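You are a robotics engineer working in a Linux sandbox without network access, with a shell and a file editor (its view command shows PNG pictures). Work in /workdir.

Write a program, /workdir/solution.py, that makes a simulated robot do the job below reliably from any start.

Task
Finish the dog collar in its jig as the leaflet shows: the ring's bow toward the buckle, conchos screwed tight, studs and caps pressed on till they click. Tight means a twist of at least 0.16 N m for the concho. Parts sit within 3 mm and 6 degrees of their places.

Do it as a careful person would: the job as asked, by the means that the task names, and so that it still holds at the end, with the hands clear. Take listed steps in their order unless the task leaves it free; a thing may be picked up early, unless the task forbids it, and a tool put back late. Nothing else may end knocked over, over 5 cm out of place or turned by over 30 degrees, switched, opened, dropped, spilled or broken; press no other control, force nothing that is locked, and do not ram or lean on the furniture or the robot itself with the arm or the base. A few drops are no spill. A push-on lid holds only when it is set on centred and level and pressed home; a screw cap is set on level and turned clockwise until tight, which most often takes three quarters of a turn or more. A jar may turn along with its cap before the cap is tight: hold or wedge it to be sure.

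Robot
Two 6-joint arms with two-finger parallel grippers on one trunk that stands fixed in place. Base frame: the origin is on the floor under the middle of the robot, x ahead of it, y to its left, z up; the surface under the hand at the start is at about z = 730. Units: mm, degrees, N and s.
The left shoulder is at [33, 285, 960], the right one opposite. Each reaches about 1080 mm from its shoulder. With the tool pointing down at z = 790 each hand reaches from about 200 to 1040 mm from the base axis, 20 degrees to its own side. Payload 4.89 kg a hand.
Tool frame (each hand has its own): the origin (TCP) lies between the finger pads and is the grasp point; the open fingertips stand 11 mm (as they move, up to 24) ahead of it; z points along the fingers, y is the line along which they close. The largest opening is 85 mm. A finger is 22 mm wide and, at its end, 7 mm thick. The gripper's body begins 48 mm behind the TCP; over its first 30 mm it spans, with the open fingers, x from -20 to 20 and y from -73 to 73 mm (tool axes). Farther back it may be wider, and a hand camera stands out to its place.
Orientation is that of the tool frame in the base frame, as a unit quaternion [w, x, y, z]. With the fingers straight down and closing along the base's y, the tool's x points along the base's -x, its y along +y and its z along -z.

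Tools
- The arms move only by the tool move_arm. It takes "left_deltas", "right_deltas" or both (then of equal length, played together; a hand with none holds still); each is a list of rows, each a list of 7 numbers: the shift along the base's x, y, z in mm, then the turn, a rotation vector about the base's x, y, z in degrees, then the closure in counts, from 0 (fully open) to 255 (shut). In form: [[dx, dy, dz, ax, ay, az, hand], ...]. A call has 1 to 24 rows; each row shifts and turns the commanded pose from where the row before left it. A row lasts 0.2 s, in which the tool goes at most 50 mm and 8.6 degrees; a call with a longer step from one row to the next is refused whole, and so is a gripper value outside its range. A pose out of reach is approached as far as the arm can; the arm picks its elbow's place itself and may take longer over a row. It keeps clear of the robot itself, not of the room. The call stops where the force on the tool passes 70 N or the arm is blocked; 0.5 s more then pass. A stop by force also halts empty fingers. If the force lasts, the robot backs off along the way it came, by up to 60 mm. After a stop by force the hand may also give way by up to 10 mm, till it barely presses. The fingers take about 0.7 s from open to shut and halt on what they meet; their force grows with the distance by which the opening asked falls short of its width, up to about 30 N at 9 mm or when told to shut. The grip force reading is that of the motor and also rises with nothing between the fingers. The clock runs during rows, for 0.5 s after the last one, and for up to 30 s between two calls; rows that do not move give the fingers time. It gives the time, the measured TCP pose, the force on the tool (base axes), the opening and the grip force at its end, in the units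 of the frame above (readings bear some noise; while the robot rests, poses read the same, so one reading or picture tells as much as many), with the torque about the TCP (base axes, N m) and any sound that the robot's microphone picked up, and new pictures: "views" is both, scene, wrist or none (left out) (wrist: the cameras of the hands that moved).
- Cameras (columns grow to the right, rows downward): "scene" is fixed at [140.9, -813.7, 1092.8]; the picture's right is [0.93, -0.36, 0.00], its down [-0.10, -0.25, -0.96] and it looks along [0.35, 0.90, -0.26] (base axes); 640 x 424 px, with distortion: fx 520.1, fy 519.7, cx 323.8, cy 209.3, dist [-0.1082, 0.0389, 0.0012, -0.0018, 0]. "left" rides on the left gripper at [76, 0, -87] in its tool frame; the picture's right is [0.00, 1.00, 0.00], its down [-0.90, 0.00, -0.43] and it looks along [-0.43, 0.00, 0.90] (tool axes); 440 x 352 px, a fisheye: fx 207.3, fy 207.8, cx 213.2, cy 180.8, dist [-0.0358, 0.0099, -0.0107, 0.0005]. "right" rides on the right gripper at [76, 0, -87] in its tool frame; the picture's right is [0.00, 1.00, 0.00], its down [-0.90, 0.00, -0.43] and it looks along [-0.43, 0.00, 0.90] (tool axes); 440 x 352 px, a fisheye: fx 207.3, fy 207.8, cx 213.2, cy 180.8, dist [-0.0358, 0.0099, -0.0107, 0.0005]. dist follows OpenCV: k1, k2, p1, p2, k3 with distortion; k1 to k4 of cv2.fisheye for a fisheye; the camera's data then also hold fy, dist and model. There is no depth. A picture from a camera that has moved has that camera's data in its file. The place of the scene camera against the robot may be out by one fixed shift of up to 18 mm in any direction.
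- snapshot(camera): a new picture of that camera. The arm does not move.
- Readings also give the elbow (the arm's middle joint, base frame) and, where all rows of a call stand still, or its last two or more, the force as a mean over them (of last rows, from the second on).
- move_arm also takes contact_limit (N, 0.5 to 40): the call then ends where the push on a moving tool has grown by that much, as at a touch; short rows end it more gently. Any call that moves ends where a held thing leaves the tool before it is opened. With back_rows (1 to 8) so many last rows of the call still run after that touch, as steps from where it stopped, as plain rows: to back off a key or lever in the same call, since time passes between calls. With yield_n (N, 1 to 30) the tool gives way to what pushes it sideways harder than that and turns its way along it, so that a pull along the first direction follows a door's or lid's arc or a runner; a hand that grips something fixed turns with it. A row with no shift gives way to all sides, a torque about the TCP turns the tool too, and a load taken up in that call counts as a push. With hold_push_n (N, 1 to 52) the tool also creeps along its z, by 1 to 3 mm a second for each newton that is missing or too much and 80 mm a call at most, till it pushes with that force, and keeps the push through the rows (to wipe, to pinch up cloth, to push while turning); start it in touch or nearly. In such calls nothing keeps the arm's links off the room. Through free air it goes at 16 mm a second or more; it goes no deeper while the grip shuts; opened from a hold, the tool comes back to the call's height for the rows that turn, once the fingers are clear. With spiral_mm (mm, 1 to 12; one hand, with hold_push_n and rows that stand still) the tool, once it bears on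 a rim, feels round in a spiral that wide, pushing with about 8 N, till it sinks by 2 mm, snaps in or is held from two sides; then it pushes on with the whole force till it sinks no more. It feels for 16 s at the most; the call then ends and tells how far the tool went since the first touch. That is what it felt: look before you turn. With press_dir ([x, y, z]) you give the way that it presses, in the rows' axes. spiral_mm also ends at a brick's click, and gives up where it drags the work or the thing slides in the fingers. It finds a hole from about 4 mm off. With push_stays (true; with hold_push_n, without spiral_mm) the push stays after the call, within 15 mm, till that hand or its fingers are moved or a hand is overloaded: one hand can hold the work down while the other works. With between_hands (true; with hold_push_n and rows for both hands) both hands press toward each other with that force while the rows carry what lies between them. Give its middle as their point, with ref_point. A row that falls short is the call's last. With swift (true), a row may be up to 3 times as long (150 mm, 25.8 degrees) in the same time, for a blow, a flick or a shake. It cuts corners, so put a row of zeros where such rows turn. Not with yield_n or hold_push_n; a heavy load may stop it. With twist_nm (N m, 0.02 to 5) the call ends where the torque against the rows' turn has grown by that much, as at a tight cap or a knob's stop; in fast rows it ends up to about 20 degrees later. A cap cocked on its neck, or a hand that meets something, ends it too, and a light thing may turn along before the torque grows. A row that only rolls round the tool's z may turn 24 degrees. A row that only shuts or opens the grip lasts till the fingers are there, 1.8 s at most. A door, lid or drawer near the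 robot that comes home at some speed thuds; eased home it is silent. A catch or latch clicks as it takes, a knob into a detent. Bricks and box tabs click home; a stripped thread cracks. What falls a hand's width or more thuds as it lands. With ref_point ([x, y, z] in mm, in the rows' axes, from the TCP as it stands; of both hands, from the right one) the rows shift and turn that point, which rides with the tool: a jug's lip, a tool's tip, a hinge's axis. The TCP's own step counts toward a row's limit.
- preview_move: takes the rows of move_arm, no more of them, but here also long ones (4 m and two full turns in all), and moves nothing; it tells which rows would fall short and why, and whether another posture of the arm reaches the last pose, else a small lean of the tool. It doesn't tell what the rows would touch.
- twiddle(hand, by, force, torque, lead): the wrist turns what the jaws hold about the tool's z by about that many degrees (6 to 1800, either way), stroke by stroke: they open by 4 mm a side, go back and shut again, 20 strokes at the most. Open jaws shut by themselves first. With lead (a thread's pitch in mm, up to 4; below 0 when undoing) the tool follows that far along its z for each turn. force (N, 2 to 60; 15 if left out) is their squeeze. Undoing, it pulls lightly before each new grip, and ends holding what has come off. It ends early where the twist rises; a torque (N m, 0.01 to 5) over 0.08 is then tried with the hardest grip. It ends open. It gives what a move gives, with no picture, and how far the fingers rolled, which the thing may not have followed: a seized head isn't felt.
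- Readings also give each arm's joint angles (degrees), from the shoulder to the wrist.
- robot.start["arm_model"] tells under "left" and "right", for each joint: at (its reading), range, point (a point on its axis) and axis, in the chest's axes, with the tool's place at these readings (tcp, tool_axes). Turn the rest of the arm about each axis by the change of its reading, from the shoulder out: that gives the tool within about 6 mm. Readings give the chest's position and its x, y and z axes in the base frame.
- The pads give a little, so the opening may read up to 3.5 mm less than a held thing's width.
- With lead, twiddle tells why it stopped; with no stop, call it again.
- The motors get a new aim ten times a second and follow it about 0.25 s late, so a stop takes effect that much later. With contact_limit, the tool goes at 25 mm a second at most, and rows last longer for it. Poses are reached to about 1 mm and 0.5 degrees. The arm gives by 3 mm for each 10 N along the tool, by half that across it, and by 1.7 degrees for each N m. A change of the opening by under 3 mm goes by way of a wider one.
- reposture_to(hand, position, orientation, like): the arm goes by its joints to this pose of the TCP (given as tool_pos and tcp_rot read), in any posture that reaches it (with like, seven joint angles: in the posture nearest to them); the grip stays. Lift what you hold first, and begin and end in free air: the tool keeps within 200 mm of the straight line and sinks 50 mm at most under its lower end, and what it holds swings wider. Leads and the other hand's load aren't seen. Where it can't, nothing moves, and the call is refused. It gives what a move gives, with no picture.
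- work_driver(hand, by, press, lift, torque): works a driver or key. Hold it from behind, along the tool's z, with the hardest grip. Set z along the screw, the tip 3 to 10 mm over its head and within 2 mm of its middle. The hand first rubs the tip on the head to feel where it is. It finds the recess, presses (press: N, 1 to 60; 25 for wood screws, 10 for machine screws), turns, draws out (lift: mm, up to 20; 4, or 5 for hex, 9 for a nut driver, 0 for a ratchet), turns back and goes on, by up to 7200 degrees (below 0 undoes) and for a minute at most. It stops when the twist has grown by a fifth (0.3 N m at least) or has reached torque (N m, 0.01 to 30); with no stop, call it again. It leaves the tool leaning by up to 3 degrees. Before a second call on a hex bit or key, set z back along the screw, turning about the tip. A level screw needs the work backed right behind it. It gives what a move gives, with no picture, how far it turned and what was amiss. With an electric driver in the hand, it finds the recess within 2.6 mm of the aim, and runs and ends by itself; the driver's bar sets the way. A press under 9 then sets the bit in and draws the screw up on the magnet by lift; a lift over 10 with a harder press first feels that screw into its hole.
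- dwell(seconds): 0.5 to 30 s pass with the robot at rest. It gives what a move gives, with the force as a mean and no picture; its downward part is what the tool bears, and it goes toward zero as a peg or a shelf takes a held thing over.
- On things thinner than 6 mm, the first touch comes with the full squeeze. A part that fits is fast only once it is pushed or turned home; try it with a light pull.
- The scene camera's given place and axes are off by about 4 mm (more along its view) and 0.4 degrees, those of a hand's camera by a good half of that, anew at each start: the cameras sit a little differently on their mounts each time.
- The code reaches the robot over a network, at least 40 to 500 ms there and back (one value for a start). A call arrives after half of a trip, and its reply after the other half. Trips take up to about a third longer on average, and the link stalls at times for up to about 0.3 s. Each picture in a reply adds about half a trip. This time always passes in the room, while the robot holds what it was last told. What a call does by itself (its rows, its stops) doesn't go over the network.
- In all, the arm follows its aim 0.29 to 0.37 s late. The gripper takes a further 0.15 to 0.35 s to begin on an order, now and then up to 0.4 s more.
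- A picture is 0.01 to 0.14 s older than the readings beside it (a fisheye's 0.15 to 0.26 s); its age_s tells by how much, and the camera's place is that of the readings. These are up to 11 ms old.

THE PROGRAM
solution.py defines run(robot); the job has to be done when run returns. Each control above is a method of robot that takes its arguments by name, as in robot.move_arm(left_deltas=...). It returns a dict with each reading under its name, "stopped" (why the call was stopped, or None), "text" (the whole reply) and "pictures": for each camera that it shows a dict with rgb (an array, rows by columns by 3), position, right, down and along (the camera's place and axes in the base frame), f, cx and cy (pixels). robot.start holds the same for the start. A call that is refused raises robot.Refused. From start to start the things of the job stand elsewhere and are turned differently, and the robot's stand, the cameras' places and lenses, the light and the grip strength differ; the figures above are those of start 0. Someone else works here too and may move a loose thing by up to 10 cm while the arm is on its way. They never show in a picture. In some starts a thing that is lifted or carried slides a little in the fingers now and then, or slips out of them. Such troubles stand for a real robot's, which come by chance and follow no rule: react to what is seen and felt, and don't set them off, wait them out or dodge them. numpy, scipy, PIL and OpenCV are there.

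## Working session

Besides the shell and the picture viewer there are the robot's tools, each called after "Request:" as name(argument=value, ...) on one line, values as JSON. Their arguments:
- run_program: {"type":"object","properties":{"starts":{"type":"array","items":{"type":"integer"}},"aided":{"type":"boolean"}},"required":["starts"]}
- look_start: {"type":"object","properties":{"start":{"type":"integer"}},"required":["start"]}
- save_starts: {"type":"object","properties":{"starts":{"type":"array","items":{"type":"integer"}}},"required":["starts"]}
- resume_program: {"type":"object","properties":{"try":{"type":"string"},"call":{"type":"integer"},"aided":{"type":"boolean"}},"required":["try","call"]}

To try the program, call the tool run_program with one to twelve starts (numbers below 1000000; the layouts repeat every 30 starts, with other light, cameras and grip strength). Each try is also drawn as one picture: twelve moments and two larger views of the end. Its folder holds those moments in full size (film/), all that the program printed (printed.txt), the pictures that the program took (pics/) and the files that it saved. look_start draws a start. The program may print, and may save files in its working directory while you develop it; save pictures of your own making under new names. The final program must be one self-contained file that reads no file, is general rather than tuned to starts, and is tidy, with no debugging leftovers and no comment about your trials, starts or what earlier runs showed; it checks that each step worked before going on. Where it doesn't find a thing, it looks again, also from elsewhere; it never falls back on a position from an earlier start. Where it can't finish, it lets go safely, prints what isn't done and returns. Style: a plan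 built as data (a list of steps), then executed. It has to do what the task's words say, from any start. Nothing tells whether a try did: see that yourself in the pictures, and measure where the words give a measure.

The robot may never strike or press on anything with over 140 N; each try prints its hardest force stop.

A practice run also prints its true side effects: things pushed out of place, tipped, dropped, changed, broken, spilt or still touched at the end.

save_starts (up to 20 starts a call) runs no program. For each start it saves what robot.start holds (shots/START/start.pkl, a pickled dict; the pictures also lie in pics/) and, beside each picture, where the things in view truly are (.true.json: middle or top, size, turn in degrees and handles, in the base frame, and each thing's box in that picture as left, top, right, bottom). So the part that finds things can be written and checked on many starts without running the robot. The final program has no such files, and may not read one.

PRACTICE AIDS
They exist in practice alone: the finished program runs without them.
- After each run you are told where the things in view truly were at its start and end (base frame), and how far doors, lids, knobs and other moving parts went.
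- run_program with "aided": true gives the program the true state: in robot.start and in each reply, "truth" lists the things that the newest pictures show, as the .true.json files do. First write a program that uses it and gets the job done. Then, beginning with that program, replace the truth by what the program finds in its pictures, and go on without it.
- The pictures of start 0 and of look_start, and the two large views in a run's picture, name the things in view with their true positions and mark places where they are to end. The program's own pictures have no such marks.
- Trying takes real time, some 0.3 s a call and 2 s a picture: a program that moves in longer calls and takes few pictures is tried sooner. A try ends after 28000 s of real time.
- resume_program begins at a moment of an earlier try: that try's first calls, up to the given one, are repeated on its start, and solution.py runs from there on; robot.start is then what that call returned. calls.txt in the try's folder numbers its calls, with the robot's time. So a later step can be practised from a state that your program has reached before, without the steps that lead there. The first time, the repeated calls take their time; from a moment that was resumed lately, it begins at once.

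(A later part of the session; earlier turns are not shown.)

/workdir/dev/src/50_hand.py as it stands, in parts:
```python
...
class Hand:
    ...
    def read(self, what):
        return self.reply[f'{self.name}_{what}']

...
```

```bash
cd /workdir; cat solution.py | sed -n 900,1310p
```

```text
            raise Trouble(f'the {step.kind.name} is out of reach')
        return parts[index], *best[0][index][1:]

    def take_over(self, hand, flipped):
        self.hand.rise(self.mat.z + TRAVEL)
        if hand is not self.hand:
            self.hand.park()
            self.hand = hand
            hand.to(self.mat.xy + [15, 250 * hand.side], 1000)
        if not hand.calibrated:
            self.calibrate()
        hand.set_wrist(flipped)

    def get_ready_for(self, place):
        """Take the handiest hand and posture for a place on the strap."""
        xy = self.strap.at(place)[:2]
        ways = [(hand, flipped) for hand in self.hands for flipped in hand.wrists_for(xy, self.strap.heading)]
        if not ways:
            raise Trouble('the strap is out of reach')
        self.take_over(*min(ways, key=lambda way: self.effort(*way)))

    def turn_to(self, yaw):
        """Rise to the travelling height and make a large turn there; gives the yaw to end at."""
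        hand = self.hand.rise(self.mat.z + TRAVEL - 12)
        yaw = hand.within_range(yaw)
        if abs(yaw - hand.yaw) > 45:
            hand.to().roll(yaw - hand.yaw)
        return yaw

    def look_down_at(self, xy):
        """A picture from right over a spot, where its height makes no difference."""
        hand = self.hand
        yaws = hand.look_yaws(xy, self.strap.heading, hand.flipped)
        if not yaws:
            raise Trouble(f'the {hand.name} camera cannot get over the spot')
        yaw = self.turn_to(yaws[0])
        return hand.to(xy - (tool_axes(yaw) @ hand.camera)[:2], self.mat.z + TRAVEL, yaw).look()

    # picking

    def locate(self, part):
        """Find the exact pose of a loose part from right over it."""
        for tries_left in (2, 1, 0):
            view = self.look_down_at(part.middle)
            near = [seen for seen in match(view, part.kind, part.pose, 30, 30, least=0.45) if not self.is_fitted(seen)]
            if not near:
                break
            part.pose = near[0].pose
            pose = pinpoint(view, part) or (not tries_left and near[0].score > 0.7 and part.pose)
            if pose and np.linalg.norm(part.middle - view.position[:2]) < 6:
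                part.pose = pose
                return
        self.doubted.append(part.middle)
        raise Trouble(f'the {part.kind.name} is not where it was seen')

    def plan_grip(self, part, step):
        """The part's pose with the heading that the grip gives it, and the spot for the fingers' middle."""
        kind, discs = part.kind, self.obstacles(part)
        first = part.pose.heading if kind.period else self.strap.heading
        grips = [(replace(part.pose, heading=first + turn), shift)
                 for turn in range(0, 360, kind.period or 15) for shift in (step.shift, np.copysign(6.5, step.shift))]

        def worth(grip):
            pose, shift = grip
            room = clearance(pose.moved(shift), 11, kind.width / 2 + 13, discs)
            return min(room, 4) - abs(wrap(pose.heading - self.strap.heading)) / 360 - 0.3 * (shift != step.shift)

        pose, shift = max(grips, key=worth)
        return pose, pose.at(shift)[:2]

    def pick(self, part, step):
        hand, kind = self.hand, step.kind
        self.forget(part)
        self.locate(part)
        pose, spot = self.plan_grip(part, step)
        yaw = self.turn_to(hand.yaw_across(pose.heading))
        pedestal = self.pedestal_of(part)
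        flat = kind.height < 5
        if pedestal:
            pose.z = self.mat.z + PEDESTAL
        elif flat:
            pose.z = self.strap.z if self.on_jig(spot) else self.mat.z
        else:
            hand.jaws(0).to(spot, self.mat.z + 60, yaw)
            pose.z = hand.feel_down(fingertips(0), self.mat.z - 1, 3, step=1.8) - kind.height
            if pose.z < self.mat.z - 4:
                raise Trouble(f'the {kind.name} is no longer where it was seen')
            hand.to(z=self.mat.z + 60)
        tips = fingertips(kind.width)
        grounded = flat and not pedestal
        hand.jaws(kind.width + 10).to(spot, self.mat.z + 58, yaw).to(z=pose.z + kind.height + 4 + 9 * grounded + tips[2])
        height = hand.feel_down(tips, pose.z + step.tips - 6 * grounded, 4, step=3)
        if hand.touched and height > pose.z + max(step.tips, 0) + 2:
            raise Trouble(f'the fingers met something on the way down to the {kind.name}')
        if grounded:
            pose.z = height + 1
        hand.settle(tips, spot if hand.touched else [*spot, pose.z + step.tips], 1.3)
        hand.jaws(max(kind.width - 12, 0)).wait().go()
        if abs(hand.opening - kind.width + 1) > 2.5:
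            self.pedestals = [old for old in self.pedestals if old is not pedestal]
            raise Trouble(f'the fingers closed to {hand.opening:.1f} mm on the {kind.name}')
        origin = hand.axes.T @ (pose.at() - hand.position)
        hand.holding = Hold(kind, hand.opening, origin * [1, 0, 1], 180 * round((pose.heading - yaw) / 180))
        hand.to(z=hand.aim[2] + 8, step=4).to(z=self.mat.z + CARRY + origin[2])

    def carry(self, xy, z, yaw):
        """Queue the way of the held part to a point, above all that is on the mat until it is nearly there."""
        hand = self.hand
        end = np.array([*xy, z]) - tool_axes(yaw) @ hand.holding.origin
        if np.linalg.norm(end[:2] - hand.aim[:2]) > 12:
            level = self.mat.z + CARRY + hand.holding.origin[2]
            hand.rise(level)
            if abs(yaw - hand.yaw) > 45:
                hand.to().roll(yaw - hand.yaw)
            hand.to(end, level, yaw, (0, 0))
        elif hand.aim[2] < end[2]:
            hand.to(z=end[2])
        hand.to(end, end[2], yaw, (0, 0))

    def put_down(self):
        """Lay the held part on a free spot of the mat."""
        hand, hold = self.hand, self.hand.holding
        yaw = hand.within_range(hand.yaw_across(self.mat.heading))
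        spot = self.free_spot(yaw, 26, hold.kind.width / 2 + 13, off_strap=40, stretch=[0])
        self.carry(spot.xy, self.mat.z + 16, yaw)
        hand.feel_down(hold.origin, self.mat.z - 1, 4, step=2)
        hand.let_go()
        self.loose.insert(0, Sighting(hold.kind, spot.moved(turn=hold.turn), 1.0))

    # standing up what has fallen over

    def inspect(self, part):
        """Look down at a stray part; gives its tilt (None if it is not there) and the pose of its middle."""
        for _ in range(3):
            part.pose.z = self.strap.z if self.on_jig(part.middle) else self.mat.z
            view = self.look_down_at(part.middle)
            near = [seen for seen in match(view, part.kind, part.pose, 35, 35, least=0.35, fallen=True)
                    if not self.is_fitted(seen) and not self.is_pedestal(seen)]
            if not near:
                break
            part.pose = min(near, key=lambda seen: np.linalg.norm(seen.middle - part.middle) - 40 * seen.score).pose
            if np.linalg.norm(part.middle - view.position[:2]) < 6:
                return how_it_lies(view, part)
        return None, part.pose

    def grip_aslant(self, part, tilt, pose):
        """Grip a fallen part with the fingers' corners; where there is room, the hand leans the way that its top points."""
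        hand, kind, discs = self.hand, part.kind, self.obstacles(part)
        inset, ground = 0.35 * kind.width if tilt == 90 else 6.0, part.pose.z
        grips = [(pose.moved(turn=turn).moved(inset), lean) for turn in span(-180, 165, 15) for lean in (-30, 0)]
        grips = [(spot, lean) for spot, lean in grips if not lean or not hand.flipped and hand.reaches(spot.at(125)[:2], False)]

        def worth(grip):
            spot, lean = grip
            room = clearance(spot.moved(-4.5 if lean else -11), 14.5 if lean else 11, kind.width / 2 + 13, discs)
            turn = abs(spot.heading - pose.heading)
            return min(room, 3) + bool(lean) - turn / 200 - 3 * (turn > 20 and tilt < 180)

        spot, lean = max(grips, key=worth)
        yaw, corner = self.turn_to(spot.heading + 180), fingertips(kind.width) + [11, 0, 0]
        hand.jaws(kind.width + 10)
        for height in (self.mat.z + 48, ground + kind.width + 4):
            hand.lead(corner, [*spot.xy, height], yaw, (0, lean))
        if hand.feel_down(corner, ground + 0.7, 4, step=2.5) > ground + 4.5:
            raise Trouble(f'the fingers met something on the way down to the fallen {kind.name}')
        hand.settle(corner, spot.xy if hand.touched else [*spot.xy, ground + 0.7], 1.2)
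        hand.jaws(0).wait().go()
        if hand.opening < 5:
            raise Trouble(f'the fingers missed the fallen {kind.name}')
        hand.holding = Hold(kind, hand.opening, corner - [inset, 0, 0])
        hand.to(z=self.mat.z + TRAVEL).to(lean=(0, 0))

    def tip_out(self):
        """Let the held part go just over a free spot of the mat, with the hand leaning far away from its camera."""
        hand, kind = self.hand, self.hand.holding.kind
        yaw, corner = self.turn_to(-90 * hand.side), fingertips(kind.width) - [11, 0, 0]
        spot = self.free_spot(yaw, 22, kind.width / 2 + 14, off_strap=80, stretch=[-130, 0, 210])
        hand.to(spot.xy, self.mat.z + TRAVEL, yaw)
        for height in (30, 6):
            hand.lead(corner, spot.at(-6, up=height), yaw, (0, 60))
        hand.feel_down(corner, self.mat.z + 1, 4, step=2)
        hand.let_go().wait().to(z=self.mat.z + 50).to(z=self.mat.z + TRAVEL, lean=(0, 0))
        self.loose.insert(0, Sighting(kind, spot.moved(-10), 1.0))

    def stands_upright(self, part):
        """Whether a stray part can be picked as it is. If it has fallen over, it is given a quarter turn toward upright."""
        hand = self.hand
        tilt, pose = self.inspect(part)
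        if tilt == 0:
            return True
        self.forget(part)
        if tilt is None:
            self.doubted.append(part.middle)
            return False
        if hand.reaches(pose.xy, False):
            hand.set_wrist(False)
        self.grip_aslant(part, tilt, pose)
        if hand.flipped:
            self.put_down()
        else:
            self.tip_out()
        return False

    # placing

    def locate_place(self, step):
        """The exact pose of a step's place, and the view of it."""
        for aside in (0, 0, 5, -5):
            view = self.look_down_at(self.strap.at(step.place + aside)[:2])
            strap = fit_strap(view, self.strap, step.place, step.posts)
            if strap:
                self.strap = strap
                if np.linalg.norm(strap.at(step.place)[:2] - view.position[:2]) < 7:
                    return strap.moved(step.place), view
        raise Trouble(f'the place for the {step} is not to be made out')

    def set_on(self, step, target):
        """Bring the held part down over its post. Where it lands on top, try the next likeliest spot."""
        hand, origin = self.hand, self.hand.holding.origin
        yaw = hand.within_range(target.heading - hand.holding.turn)
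        top = target.z + POSTS[step.posts[0]]
        end = target.z + step.seat + (max(fingertip_reach(hand.opening) - origin[2], 0) + 0.5 if step.is_laid else -1.5)
        along, across = np.meshgrid(span(-5, 5, 0.25), span(-3, 3, 0.25))
        chance = np.exp(-np.hypot(along / 0.9, across / 0.7))
        for _ in range(8):
            best = blur(chance, 2).argmax()
            xy = target.at(along.flat[best], across.flat[best])[:2]
            self.carry(xy, top + 2, yaw)
            hand.settle(origin, xy, 0.7)
            height = hand.feel_down(origin, end, 5)
            if height < top - 1.4 or 'snap' in hand.heard:
                break
            tried = target.local(hand.point(origin))
            chance *= 1 - 0.85 * np.exp(-(np.hypot(along - tried[0], across - tried[1]) / 1.0) ** 4)
        else:
            raise Trouble(f'the {step} does not go over its post')
        if 'snap' not in hand.heard and (step.finish == 'press_home' or height > end + 4):
            hand.feel_down(origin, end - 4 * (not step.is_laid), 11)
        self.strap = replace(self.strap, **dict(zip('xy', self.strap.xy + hand.point(origin)[:2] - target.xy)))

    def bring(self, step):
        """Take a part to its place. A stray one may first have to be stood up, or laid where the place is within reach."""
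        for rounds_left in range(HANDLINGS, 0, -1):
            part, hand, flipped, direct = self.choose(step)
            self.take_over(hand, flipped)
            if rounds_left > 1 and step.kind.crown and not self.pedestal_of(part) and not self.stands_upright(part):
                continue
            target = self.locate_place(step)[0] if direct and not self.on_jig(part.middle) else None
            self.pick(part, step)
            if direct:
                self.set_on(step, target or self.locate_place(step)[0])
                hand.let_go()
                return
            self.put_down()
        raise Trouble(f'the {step.kind.name} cannot be brought to its place')

    def is_placed(self, step, view):
        """Whether an earlier attempt has left the part on its post."""
        target = self.strap.moved(step.place, up=step.seat)
        near = match(view, step.kind, target, 8, 8, least=0.5)
        if not near or np.any(np.abs(target.local(near[0].pose.xy)) > [4.5, 3]):
            return False
        return not step.is_laid or step.kind is RING and abs(wrap(near[0].pose.heading - target.heading)) < 20

    # finishing

    def check_laid(self, step):
        """See from above that the part lies true to its posts."""
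        target, view = self.locate_place(step)
        near = match(view, step.kind, target, 8, 8)
        if not near:
            raise Trouble(f'the {step} is not to be seen at its place')
        pose = pinpoint(view, near[0]) or near[0].pose
        off, turn = np.linalg.norm(pose.xy - target.xy), wrap(pose.heading - target.heading, step.kind.period or 1)
        if off > 2.2 or abs(turn) > 6.5:
            raise Trouble(f'the {step} lies {off:.1f} mm and {abs(turn):.0f} degrees off')

    def press_home(self, step):
        """Unless it has clicked already, press on its top with the shut fingers until it does."""
        hand, tips = self.hand, fingertips(0)
        target = self.strap.moved(step.place, up=step.seat + step.kind.height)
        for force in (16, 26):
            if 'snap' in hand.heard:
                return
            yaw = hand.within_range(hand.yaw_across(target.heading))
            hand.rise(target.z + 8 + tips[2]).to(target.xy, yaw=yaw).jaws(0).wait().to(z=target.z + 5 + tips[2])
            hand.feel_down(tips, target.z - 12, force)
        if 'snap' not in hand.heard:
            raise Trouble(f'the {step} does not click')

    def grip_concho(self, step):
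        """A fresh grip, with the wrist wound back."""
        hand, tips = self.hand, fingertips(step.kind.width)
        target = self.strap.moved(step.place, up=step.seat + 2.2)
        hand.jaws(step.kind.width + 9).wait()
        if np.linalg.norm(hand.aim[:2] - target.xy) > 8:
            hand.to(target.xy).wait().go()
            hand.feel_down(tips, target.z, 4, step=3)
        hand.to(target.xy, target.z + tips[2]).roll(165 - hand.wrist_turn).settle(tips, target.xy, 1.0)
        hand.jaws(0).wait().go()
        if abs(hand.opening - step.kind.width + 0.5) > 2.5:
            raise Trouble(f'the fingers closed to {hand.opening:.1f} mm on the {step}')

    def screw_tight(self, step):
        """Run the concho down in quick strokes; once it is seated, go on in small turns and read the twist after each."""
        hand = self.hand
        for _ in range(7):
            self.grip_concho(step)
            if not hand.roll(-325).go(twist_nm=SEATED):
                continue
            if hand.wrist_turn < -60:
                self.grip_concho(step)
            twists = [0.0]
            while len(twists) < 13 and twists[-1] < FIRM:
                hand.roll(-7).wait().go()
                twists.append(hand.twist)
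            if np.mean(sorted(twists)[-2:]) > TIGHT:
                hand.let_go()
                return
        raise Trouble(f'the {step} does not get tight')

    def locate_ring_place(self, step):
        """The ring's place, by the rivets' posts or, once these are covered, by their caps; and the view of it."""
        if step not in self.done:
            return self.locate_place(step)
        for aside in (6, 0, 12):
            view = self.look_down_at(self.strap.at(step.place + aside)[:2])
            seen = [match(view, CAP, self.strap.moved(rivet, up=2.6), 9, 9) for rivet in RIVETS]
            if all(seen):
                front, back = (pinpoint(view, near[0]) or near[0].pose for near in seen)
                return Pose(*(front.xy + back.xy) / 2, self.strap.z, self.strap.heading), view
        raise Trouble('the rivet caps are not to be made out')

    def true_ring(self, step):
        """See from above how the ring lies, and set it straight if need be."""
        tips = fingertips(RING.width)
        self.get_ready_for(step.place)
        for allowance in (1.0, 1.25, 1.5, 1.75):
            hand, (place, view) = self.hand, self.locate_ring_place(step)
            near = match(view, RING, place, 9, 9)
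            if not near:
                raise Trouble('the ring is not to be seen at its place')
            ring = pinpoint(view, near[0]) or near[0].pose
            off = np.linalg.norm(ring.at(RING.middle) - place.at(RING.middle))
            turn = abs(wrap(ring.heading - place.heading))
            if off < 1.5 * allowance and turn < 3.2 * allowance:
                return
            if turn < 30:
                yaw = self.turn_to(hand.yaw_across(place.heading))
                hand.jaws(RING.width + 12).to(ring.at(step.shift), yaw=yaw).to(z=place.z + 14 + tips[2])
                hand.feel_down(tips, place.z - 2, 3, step=2)
                hand.jaws(RING.width - 6).wait().go()
                hand.to(place.at(step.shift)).settle(tips, place.at(step.shift)[:2], 0.6)
                hand.let_go()
        raise Trouble('the ring does not lie straight')

    # carrying out the plan

    def clear_hand(self):
        """Put down what is held, let go and lift off."""
        hand = self.hand
        hand.drop_rows()
        if hand.holding:
            self.put_down()
        hand.let_go().rise(self.mat.z + TRAVEL).to(lean=(0, 0)).go()

    def take_up_again(self, step, attempt):
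        """After a mishap: see where the part has got to, and bring it unless it is on its post."""
        self.clear_hand()
        self.get_ready_for(step.place)
        view = self.look_down_at(self.strap.at(step.place)[:2])
        if not self.is_placed(step, view):
            self.survey(step.kind, attempt, view)
            self.bring(step)

    def do(self, step):
        for hand in self.hands:
            hand.heard = ''
        for attempt in range(ATTEMPTS):
            try:
                if attempt:
                    self.take_up_again(step, attempt)
                else:
                    self.bring(step)
                getattr(self, step.finish)(step)
                self.done.append(step)
                return
            except Trouble as trouble:
                print(f'{step}: {trouble}')
        raise Trouble(f'gave up on the {step}')


def run(robot):
    job = Job(robot)
    try:
        job.set_up()
        for step in PLAN:
            job.do(step)
        job.true_ring(PLAN[0])
        print('The collar is finished.')
    except (Trouble, robot.Refused) as trouble:
        print(f'Stopped: {trouble}. Not done:', ', '.join(str(step) for step in PLAN if step not in job.done) or 'the last check')
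    if job.mat:
        with suppress(Trouble, robot.Refused):
            job.clear_hand()
            job.hand.to(job.strap.xy - [20, 0], job.mat.z + 130, job.hand.within_range(0)).go()
```

```bash
cd /workdir; ls runs/035_start656/pics/*.png | tail -48 | xargs -n1 basename | tr '\n' ' '; sed -n 1,5p runs/035_start656/calls.txt; cat dev/build.sh; cat dev/exp5.py; cat dev/exp7.py; cat dev/tail.py 2>/dev/null || cat dev/src/tail.py
```

```text
056_left.png 066_left.png 068_left.png 077_left.png 078_left.png 079_left.png 088_left.png 089_left.png 091_left.png 100_left.png 102_left.png 103_left.png 135_left.png 137_left.png 167_left.png 169_left.png 175_left.png 177_left.png 178_left.png 179_left.png 184_left.png 185_left.png 186_left.png 187_left.png 188_left.png 189_left.png 194_left.png 195_left.png 196_left.png 197_left.png 199_left.png 203_left.png 204_left.png 205_left.png 207_left.png 208_left.png 209_left.png 213_left.png 214_left.png 216_left.png 217_left.png 218_left.png 222_left.png 223_left.png 225_left.png 226_left.png 227_left.png 228_left.png 1 4.0 s move_arm
2 8.6 s move_arm
3 12.3 s move_arm
4 16.1 s move_arm
5 20.4 s move_arm
#!/bin/bash
cd /workdir/dev
if [ "$1" = final ]; then cat src/*.py | grep -v '^ *note(' > ../solution.py; else cat src/*.py tail.py $1 > ../solution.py; fi
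python3 -m py_compile ../solution.py && wc -l ../solution.py; rm -rf ../__pycache__


# ======== tumbling drop tests
import random
_rng = random.Random()
_state = {'drop': False}
_pick = Job.pick
def _pick2(self, part, step):
    _pick(self, part, step)
    if _state['drop'] and step.kind.crown:
        _state['drop'] = False
        hand = self.hand
        f = _rng.uniform(0.2, 1.0)
        xy = part.middle * (1 - f) + f * self.strap.at(step.place)[:2]
        yaws = [y for y in -90 * hand.side + np.array([_rng.uniform(-70, 70) for _ in range(20)]) if hand.reaches(xy + 240 * unit(y), False) and not hand.flipped]
        yaw = self.turn_to(yaws[0] if yaws else -90 * hand.side)
        lean = (0, _rng.uniform(65, 78) if yaws else 0)
        note('DROP', xy, yaw, lean)
        hand.to(z=self.mat.z + 100).to(xy + 20 * unit(yaw), yaw=yaw, lean=lean).to(z=self.mat.z + 55).wait().go()
        hand.jaws(step.kind.width + 8).wait(2).to(z=self.mat.z + 100).to(self.mat.xy + [40, 0], lean=(0, 0)).jaws(0).wait(3).go()
Job.pick = _pick2
_inspect = Job.inspect
def _inspect2(self, part):
    try:
        tilt, pose = _inspect(self, part)
        if tilt == 90 and _state.pop('wrong', False):
            note('WRONG'); pose = pose.moved(turn=180)
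        return tilt, pose
    finally:
        T = sorted(self.hand.reply.get('truth') or [], key=lambda t: np.linalg.norm(np.array(t['centre'][:2]) - part.middle))[:1]
        note('TRUTH', self.hand.name, self.hand.flipped, [(t['name'], t['centre'], t.get('tilt')) for t in T])
Job.inspect = _inspect2
_do = Job.do
def _do2(self, step):
    _state['drop'] = _rng.random() < PDROP; _state['wrong'] = _rng.random() < 0.35
    try: _do(self, step)
    except Trouble as t:
        note('GAVEUP', str(t)); self.clear_hand(); self.done.append(step)
Job.do = _do2
Job.screw_tight = lambda self, step: None
PDROP = 0.6
ATTEMPTS = 5
LIMIT = 4000


# ======== tumbling drop tests
import random
_rng = random.Random()
_state = {'drop': False}
_pick = Job.pick
def _pick2(self, part, step):
    _pick(self, part, step)
    if _state['drop'] and step.kind.crown:
        _state['drop'] = False
        hand = self.hand
        f = _rng.uniform(0.2, 1.0)
        xy = part.middle * (1 - f) + f * self.strap.at(step.place)[:2]
        xy = np.array([_rng.uniform(295, 315), hand.side * _rng.uniform(262, 285)]) if hand.side > 0 else np.array([_rng.uniform(295, 315), -_rng.uniform(262, 285)])
        yaws = [y for y in -90 * hand.side + np.array([_rng.uniform(-30, 30) for _ in range(20)]) if hand.reaches(xy + 240 * unit(y), False)]
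        yaw = self.turn_to(yaws[0] if yaws else -90 * hand.side)
        lean = (0, _rng.uniform(65, 78) if yaws else 0)
        note('DROP', xy, yaw, lean)
        hand.to(z=self.mat.z + 100).to(xy + 20 * unit(yaw), yaw=yaw, lean=lean).to(z=self.mat.z + 55).wait().go()
        hand.jaws(step.kind.width + 8).wait(2).to(z=self.mat.z + 100).to(self.mat.xy + [40, 0], lean=(0, 0)).jaws(0).wait(3).go()
Job.pick = _pick2
_inspect = Job.inspect
def _inspect2(self, part):
    try:
        tilt, pose = _inspect(self, part)
        if tilt == 90 and _state.pop('wrong', False):
            note('WRONG'); pose = pose.moved(turn=180)
        return tilt, pose
    finally:
        T = sorted(self.hand.reply.get('truth') or [], key=lambda t: np.linalg.norm(np.array(t['centre'][:2]) - part.middle))[:1]
        note('TRUTH', self.hand.name, self.hand.flipped, [(t['name'], t['centre'], t.get('tilt')) for t in T])
Job.inspect = _inspect2
_do = Job.do
def _do2(self, step):
    if step.kind not in (CONE, STONE): return
    _state['drop'] = _rng.random() < PDROP; _state['wrong'] = _rng.random() < 0.2
    try: _do(self, step)
    except Trouble as t:
        note('GAVEUP', str(t)); self.clear_hand(); self.done.append(step)
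Job.do = _do2
Job.screw_tight = lambda self, step: None
PDROP = 0.9
Job.true_ring = lambda self, step: None
ATTEMPTS = 5
LIMIT = 4000


# ======== development only
import sys, time, traceback
_log = open('log.txt', 'w')
LIMIT = 2500
def _fmt(x):
    if isinstance(x, Pose): return '<%.2f %.2f %.2f h%.1f>' % (x.x, x.y, x.z, x.heading)
    if isinstance(x, Sighting): return '%s%s %.2f' % (x.kind.name, _fmt(x.pose), x.score)
    if isinstance(x, (float, np.floating)): return '%.2f' % x
    if isinstance(x, np.ndarray) and x.ndim == 0: return '%.2f' % x
    if isinstance(x, (list, tuple, np.ndarray)): return '[' + ' '.join(_fmt(v) for v in x) + ']'
    return str(x)
def note(*a):
    _log.write('  # ' + ' '.join(_fmt(x) for x in a) + '\n'); _log.flush()
class _Spy:
    def __init__(s, r): s._r = r; s.start = r.start; s.Refused = r.Refused; s.n = 0; s.shots = []
    def __getattr__(s, name):
        f = getattr(s._r, name)
        def call(**kw):
            r = f(**kw); s.n += 1
            if r.get('time_s', 0) > LIMIT: raise RuntimeError('too long')
            who = [fr.name for fr in traceback.extract_stack()[:-1] if fr.name not in ('go', 'run', '_run', 'do', 'fit', '<module>', '<listcomp>')][-3:]
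            h = 'left' if 'left_deltas' in kw or kw.get('hand', kw.get('camera')) == 'left' else 'right'
            rows = kw.get(h + '_deltas')
            opt = {k: v for k, v in kw.items() if not k.endswith('deltas') and k not in ('position', 'orientation', 'like')}
            ex = {k: v for k, v in r.items() if k not in ('time_s', 'text', 'stopped', 'pictures', 'truth', 'chest position', 'chest axes') and not k.startswith(('left_', 'right_')) and 'joints allow' not in k}
            pic = ''
            for c, p in (r.get('pictures') or {}).items():
                pic = 'PIC%d' % len(s.shots); s.shots.append(('/'.join(who), c, p))
            if h + '_tool_pos' in r:
                w, x, y, z = r[h + '_tcp_rot']; e = Rotation.from_matrix(Rotation.from_quat([x, y, z, w]).as_matrix() @ DOWN.T).as_euler('zyx', degrees=True)
                _log.write('%d %.1f %s %s n%s %s p%s e%s j6 %.0f F%s T%s w%.1f %s %s %s\n' % (s.n, r['time_s'], h[0], '/'.join(who), len(rows) if rows else name, opt or '', r[h + '_tool_pos'], np.round(e, 1).tolist(), r[h + '_joint angles'][6],
                    r.get(h + '_mean force', r[h + '_ft_force']), r[h + '_torque'], r[h + '_gripper_width'], (r['stopped'] or '')[:100], ex or '', pic))
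                _log.flush()
            return r
        return call
def _spy(name):
    f = globals()[name]
    def g(*a, **k):
        r = f(*a, **k); note(name, r); return r
    globals()[name] = g
for _n in ('calibrate', 'find_strap', 'fit_strap', 'pinpoint'): _spy(_n)
_pi = Job.parts_in
def _parts_in(self, *a):
    r = _pi(self, *a); note('parts', len(r), r); return r
Job.parts_in = _parts_in
_run = run
def run(robot):
    import pickle
    spy = _Spy(robot)
    try: _run(spy)
    except Exception:
        _log.write(traceback.format_exc()); raise
    finally:
        _log.close(); pickle.dump(spy.shots, open('shots.pkl', 'wb'))
```

```bash
cd /workdir; cat > /tmp/m.py <<'E'
import sys, glob, cv2, numpy as np
fs = sorted(glob.glob('runs/035_start656/pics/*_left.png'))[-16:]
ims=[]
for f in fs:
    im=cv2.imread(f)
    cv2.putText(im,f.split('/')[-1],(5,15),0,0.5,(0,255,255),1)
    ims.append(im)
rows=[np.hstack(ims[i:i+4]) for i in range(0,16,4)]
cv2.imwrite('/tmp/o.png',np.vstack(rows))
E
python3 /tmp/m.py
```

```text
(no output)
```

View /tmp/o.png

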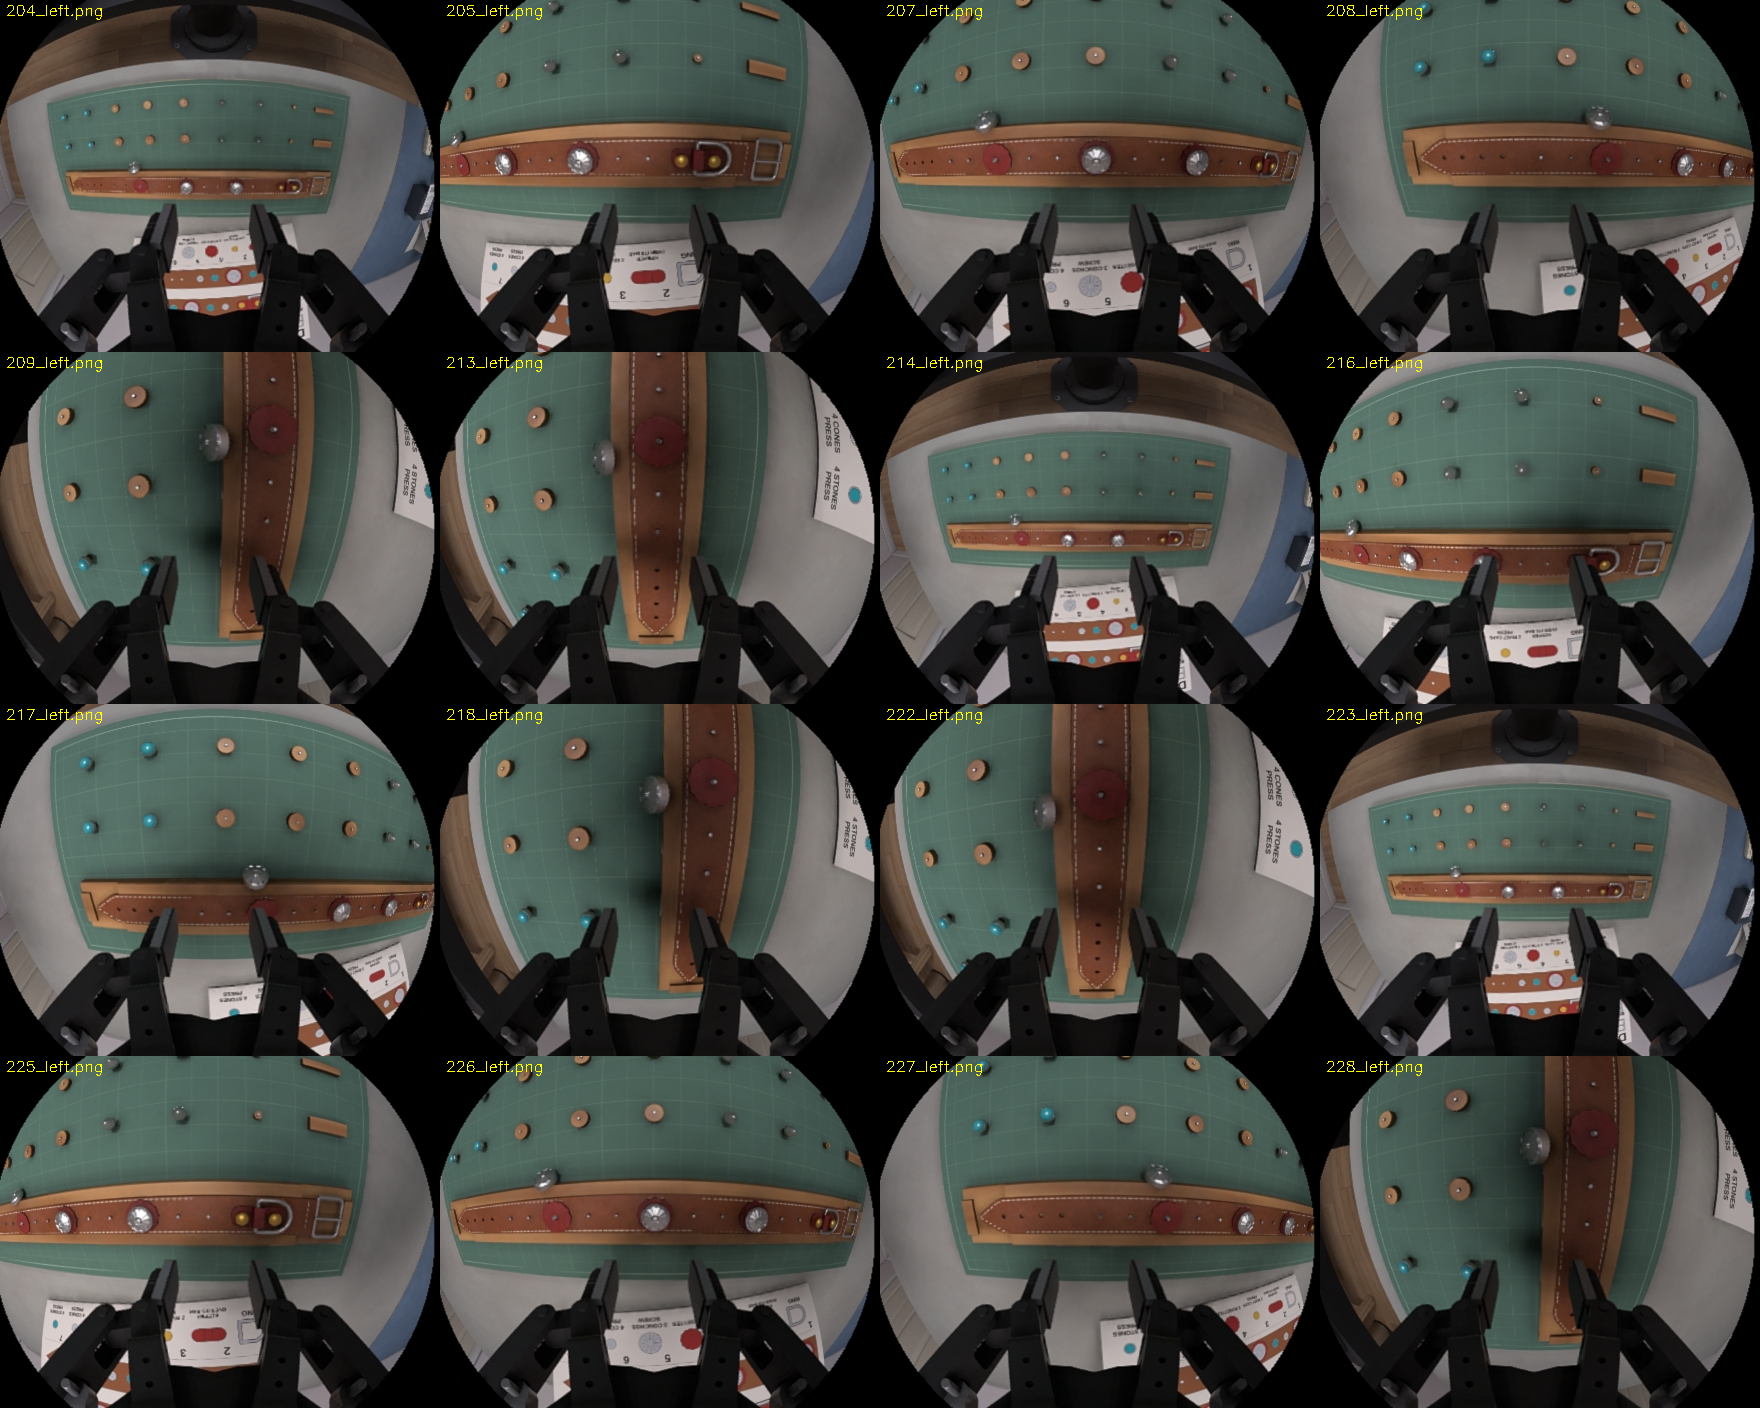

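```bash
cd /workdir; cat > /tmp/m.py <<'E'
import sys, glob, cv2, numpy as np
P={'209':(213,90),'213':(163,105),'208':(279,117),'217':(255,172),'207':(106,121),'227':(278,119)}
ims=[]
for k,(x,y) in P.items():
    im=cv2.imread(f'runs/035_start656/pics/{k}_left.png')[y-35:y+35,x-35:x+35]
    im=cv2.resize(im,None,fx=6,fy=6,interpolation=cv2.INTER_CUBIC)
    cv2.putText(im,k,(5,15),0,0.5,(0,255,255),1)
    ims.append(im)
cv2.imwrite('/tmp/o.png',np.vstack([np.hstack(ims[:3]),np.hstack(ims[3:])]))
E
python3 /tmp/m.py; sed -n 128,142p runs/035_start656/calls.txt
```

```text
128 350.9 s move_arm
129 352.1 s move_arm
130 353.3 s move_arm
131 354.5 s move_arm
132 355.7 s move_arm
133 361.3 s move_arm
134 365.4 s move_arm
135 368.4 s move_arm
136 370.4 s move_arm
137 372.0 s move_arm
138 375.8 s move_arm
139 378.0 s move_arm
140 380.4 s move_arm
141 384.4 s move_arm
142 388.1 s move_arm
```

View /tmp/o.png

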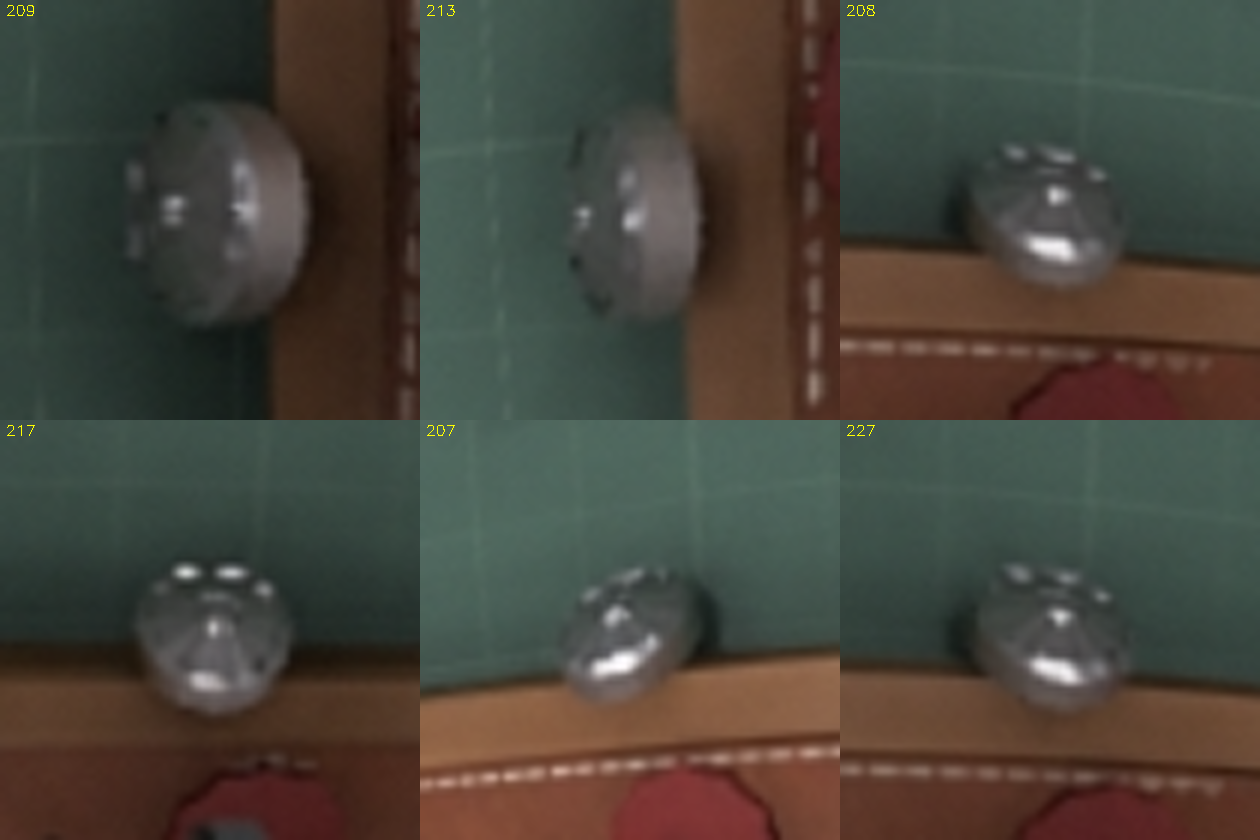

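```bash
cd /workdir; cat > /tmp/m.py <<'E'
import sys, glob, cv2, numpy as np
ims=[]
for d in sorted(glob.glob(f'runs/{sys.argv[1]}_*')):
    f=sorted(glob.glob(d+'/film/*.png'))[-1]
    im=cv2.imread(f)
    print(d, im.shape, open(d+'/printed.txt').read().strip().split('\n')[-1][:60])
    cv2.putText(im,d.split('start')[-1],(5,15),0,0.6,(0,255,255),2)
    ims.append(im)
while len(ims)%3: ims.append(ims[0]*0)
cv2.imwrite('/tmp/o.png',np.vstack([np.hstack(ims[i:i+3]) for i in range(0,len(ims),3)]))
E
python3 /tmp/m.py 035
```

```text
runs/035_start607 (400, 640, 3) The collar is finished.
runs/035_start613 (400, 640, 3) The collar is finished.
runs/035_start639 (400, 640, 3) The collar is finished.
runs/035_start640 (400, 640, 3) The collar is finished.
runs/035_start656 (400, 640, 3) Stopped: gave up on the concho at -100 mm. Not done: concho 
runs/035_start674 (400, 640, 3) The collar is finished.
runs/035_start681 (400, 640, 3) The collar is finished.
runs/035_start705 (400, 640, 3) The collar is finished.
runs/035_start713 (400, 640, 3) The collar is finished.
runs/035_start722 (400, 640, 3) The collar is finished.
```

View /tmp/o.png

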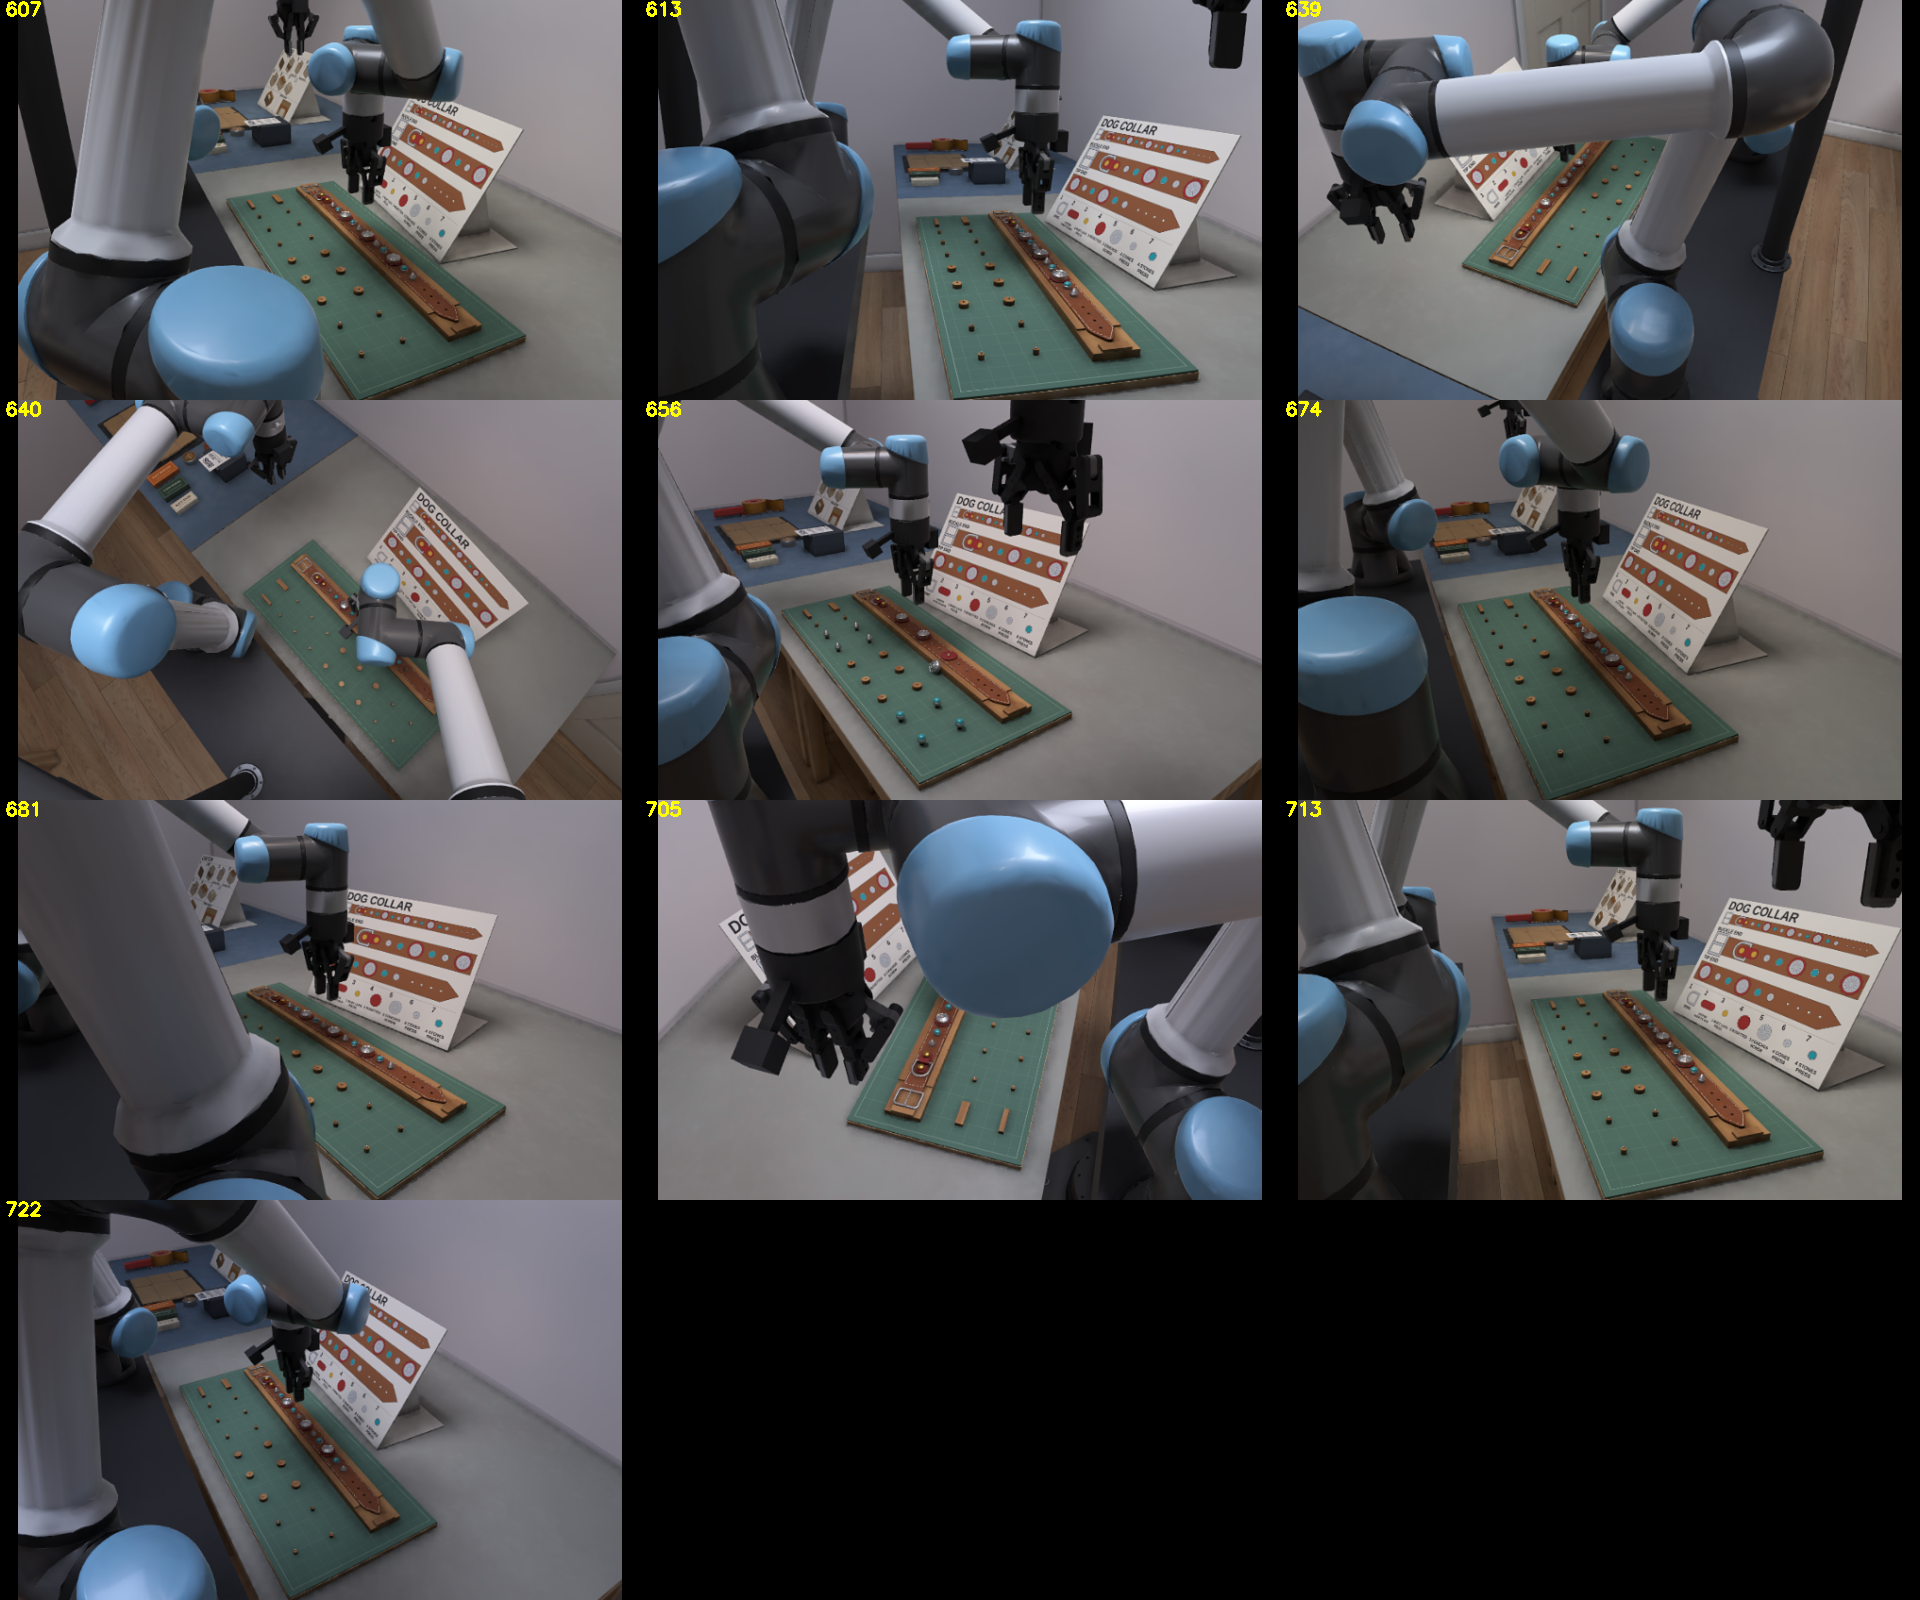

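```bash
cd /workdir; ls dev/src; grep -n "note(" dev/src/*.py; cat dev/ev.sh dev/st.sh; cat dev/lg.py; grep -n "def inspect" -A 75 dev/src/60*.py | head -5
```

```text
05_head.py
10_geometry.py
15_kit.py
20_mat.py
30_parts.py
40_strap.py
50_hand.py
60_job.py
dev/src/30_parts.py:121:    note('lies', upright, round_score, side_score, depth, middle.local(hole.xy))
dev/src/50_hand.py:170:            note('resync', askew) if not stopped else 0
dev/src/50_hand.py:239:                note('REFUSED', stands)
dev/src/60_job.py:304:            note('felt', pose.z - self.mat.z)
dev/src/60_job.py:322:        note('origin', origin)
dev/src/60_job.py:380:        note('aslant', spot, lean, worth((spot, lean)))
dev/src/60_job.py:410:        note('LIES', tilt, pose)
dev/src/60_job.py:453:            note('lowered', height - target.z, target.local(hand.point(origin)))
dev/src/60_job.py:461:            note('pushed', height - target.z)
dev/src/60_job.py:499:        note('check', near[0].score, target.local(pose.xy), turn)
dev/src/60_job.py:513:            note('thumb', hand.point(tips)[2] - target.z)
dev/src/60_job.py:543:            note('twists', twists)
dev/src/60_job.py:573:            note('ring', place.local(ring.xy), off, turn)
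dev/src/60_job.py:605:        note('STEP', str(step))
dev/src/60_job.py:618:                note('TROUBLE', str(trouble))
#!/bin/bash
for r in "$@"; do python3 /workdir/dev/lg.py $r 0 9999 'STEP (riv|con|sto)|DROP|LIES|TRUTH|TROUBLE|GAVE|WRONG|REFUSED|aslant <' | sed -E 's/ # //; s/\.00//g; s/\.[0-9]+//g; s/TRUTH (.)\w+ (.)\w+/T\1\2/; s/rivet //; s/ stud//; s/TROUBLE the//; s/out of the fingers//; s/ 7[4-6][0-9] h/ h/; s/[][]//g' | tr '\n' '|' | sed 's/STEP/\n/g' | grep -vE '^ [a-z]+ at [-+0-9]+ mm\|$'; echo; done
#!/bin/bash
# st.sh RUN step-regex
awk -v pat="$2" '/# STEP/{on=($0~pat)} on' /workdir/runs/$1/log.txt | grep -v "# parts" | sed -E "s/\{'stops so far': '[^']*'\}?//; s/\{'stops so far.*//; s/stopped in row ([0-9]+) \(\w+ hand\): (.{0,22})[^{]*/STOP\1 \2 /; s/_run_module_as_main.|_run_code.|look_down_at.|take_up_again.|\{'views': 'wrist'\}//g; s/,//g; s/ T\[[^]]*\]//; s/ j6 \S+//; s/'contact_limit': /cl/; s/ F\[-?[01]\.[0-9]+ -?[01]\.[0-9]+ -?[01]\.[0-9]+\]//; s/ +/ /g" | cut -c1-${3:-150}
import sys,re
# lg.py run first last [regex]
L=open('/workdir/runs/%s/log.txt'%sys.argv[1]).read().split('\n')
a,b=int(sys.argv[2]),int(sys.argv[3]); n=0
for l in L:
    m=re.match(r'(\d+) ',l)
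    if m: n=int(m.group(1))
    if not a<=n<=b: continue
    if len(sys.argv)>4 and not re.search(sys.argv[4],l): continue
    l=re.sub(r"_run_module_as_main/|_run_code/|look_down_at/|\{'views': 'wrist'\} |'stops so far': '[^']*'|[,']",'',l)
    l=re.sub(r'stopped in row (\d+) \(\w+ hand\): (.{0,28})[^{]*',r'STOP\1 \2 ',l).replace('the force on the tool change','F').replace('contact_limit: ','cl')
    l=re.sub(r' T\[(\S+) (\S+) (\S+)\]',lambda m:m.group(0) if max(abs(float(x)) for x in m.groups())>.065 else '',l)
    l=re.sub(r' F\[(\S+) (\S+) (\S+)\]',lambda m:m.group(0) if max(abs(float(x)) for x in m.groups())>1.25 else '',l)
    print(re.sub(r' +',' ',l)[:220])
352:    def inspect(self, part):
353-        """Look down at a stray part; gives its tilt (None if it is not there) and the pose of its middle."""
354-        for _ in range(3):
355-            part.pose.z = self.strap.z if self.on_jig(part.middle) else self.mat.z
356-            view = self.look_down_at(part.middle)
```

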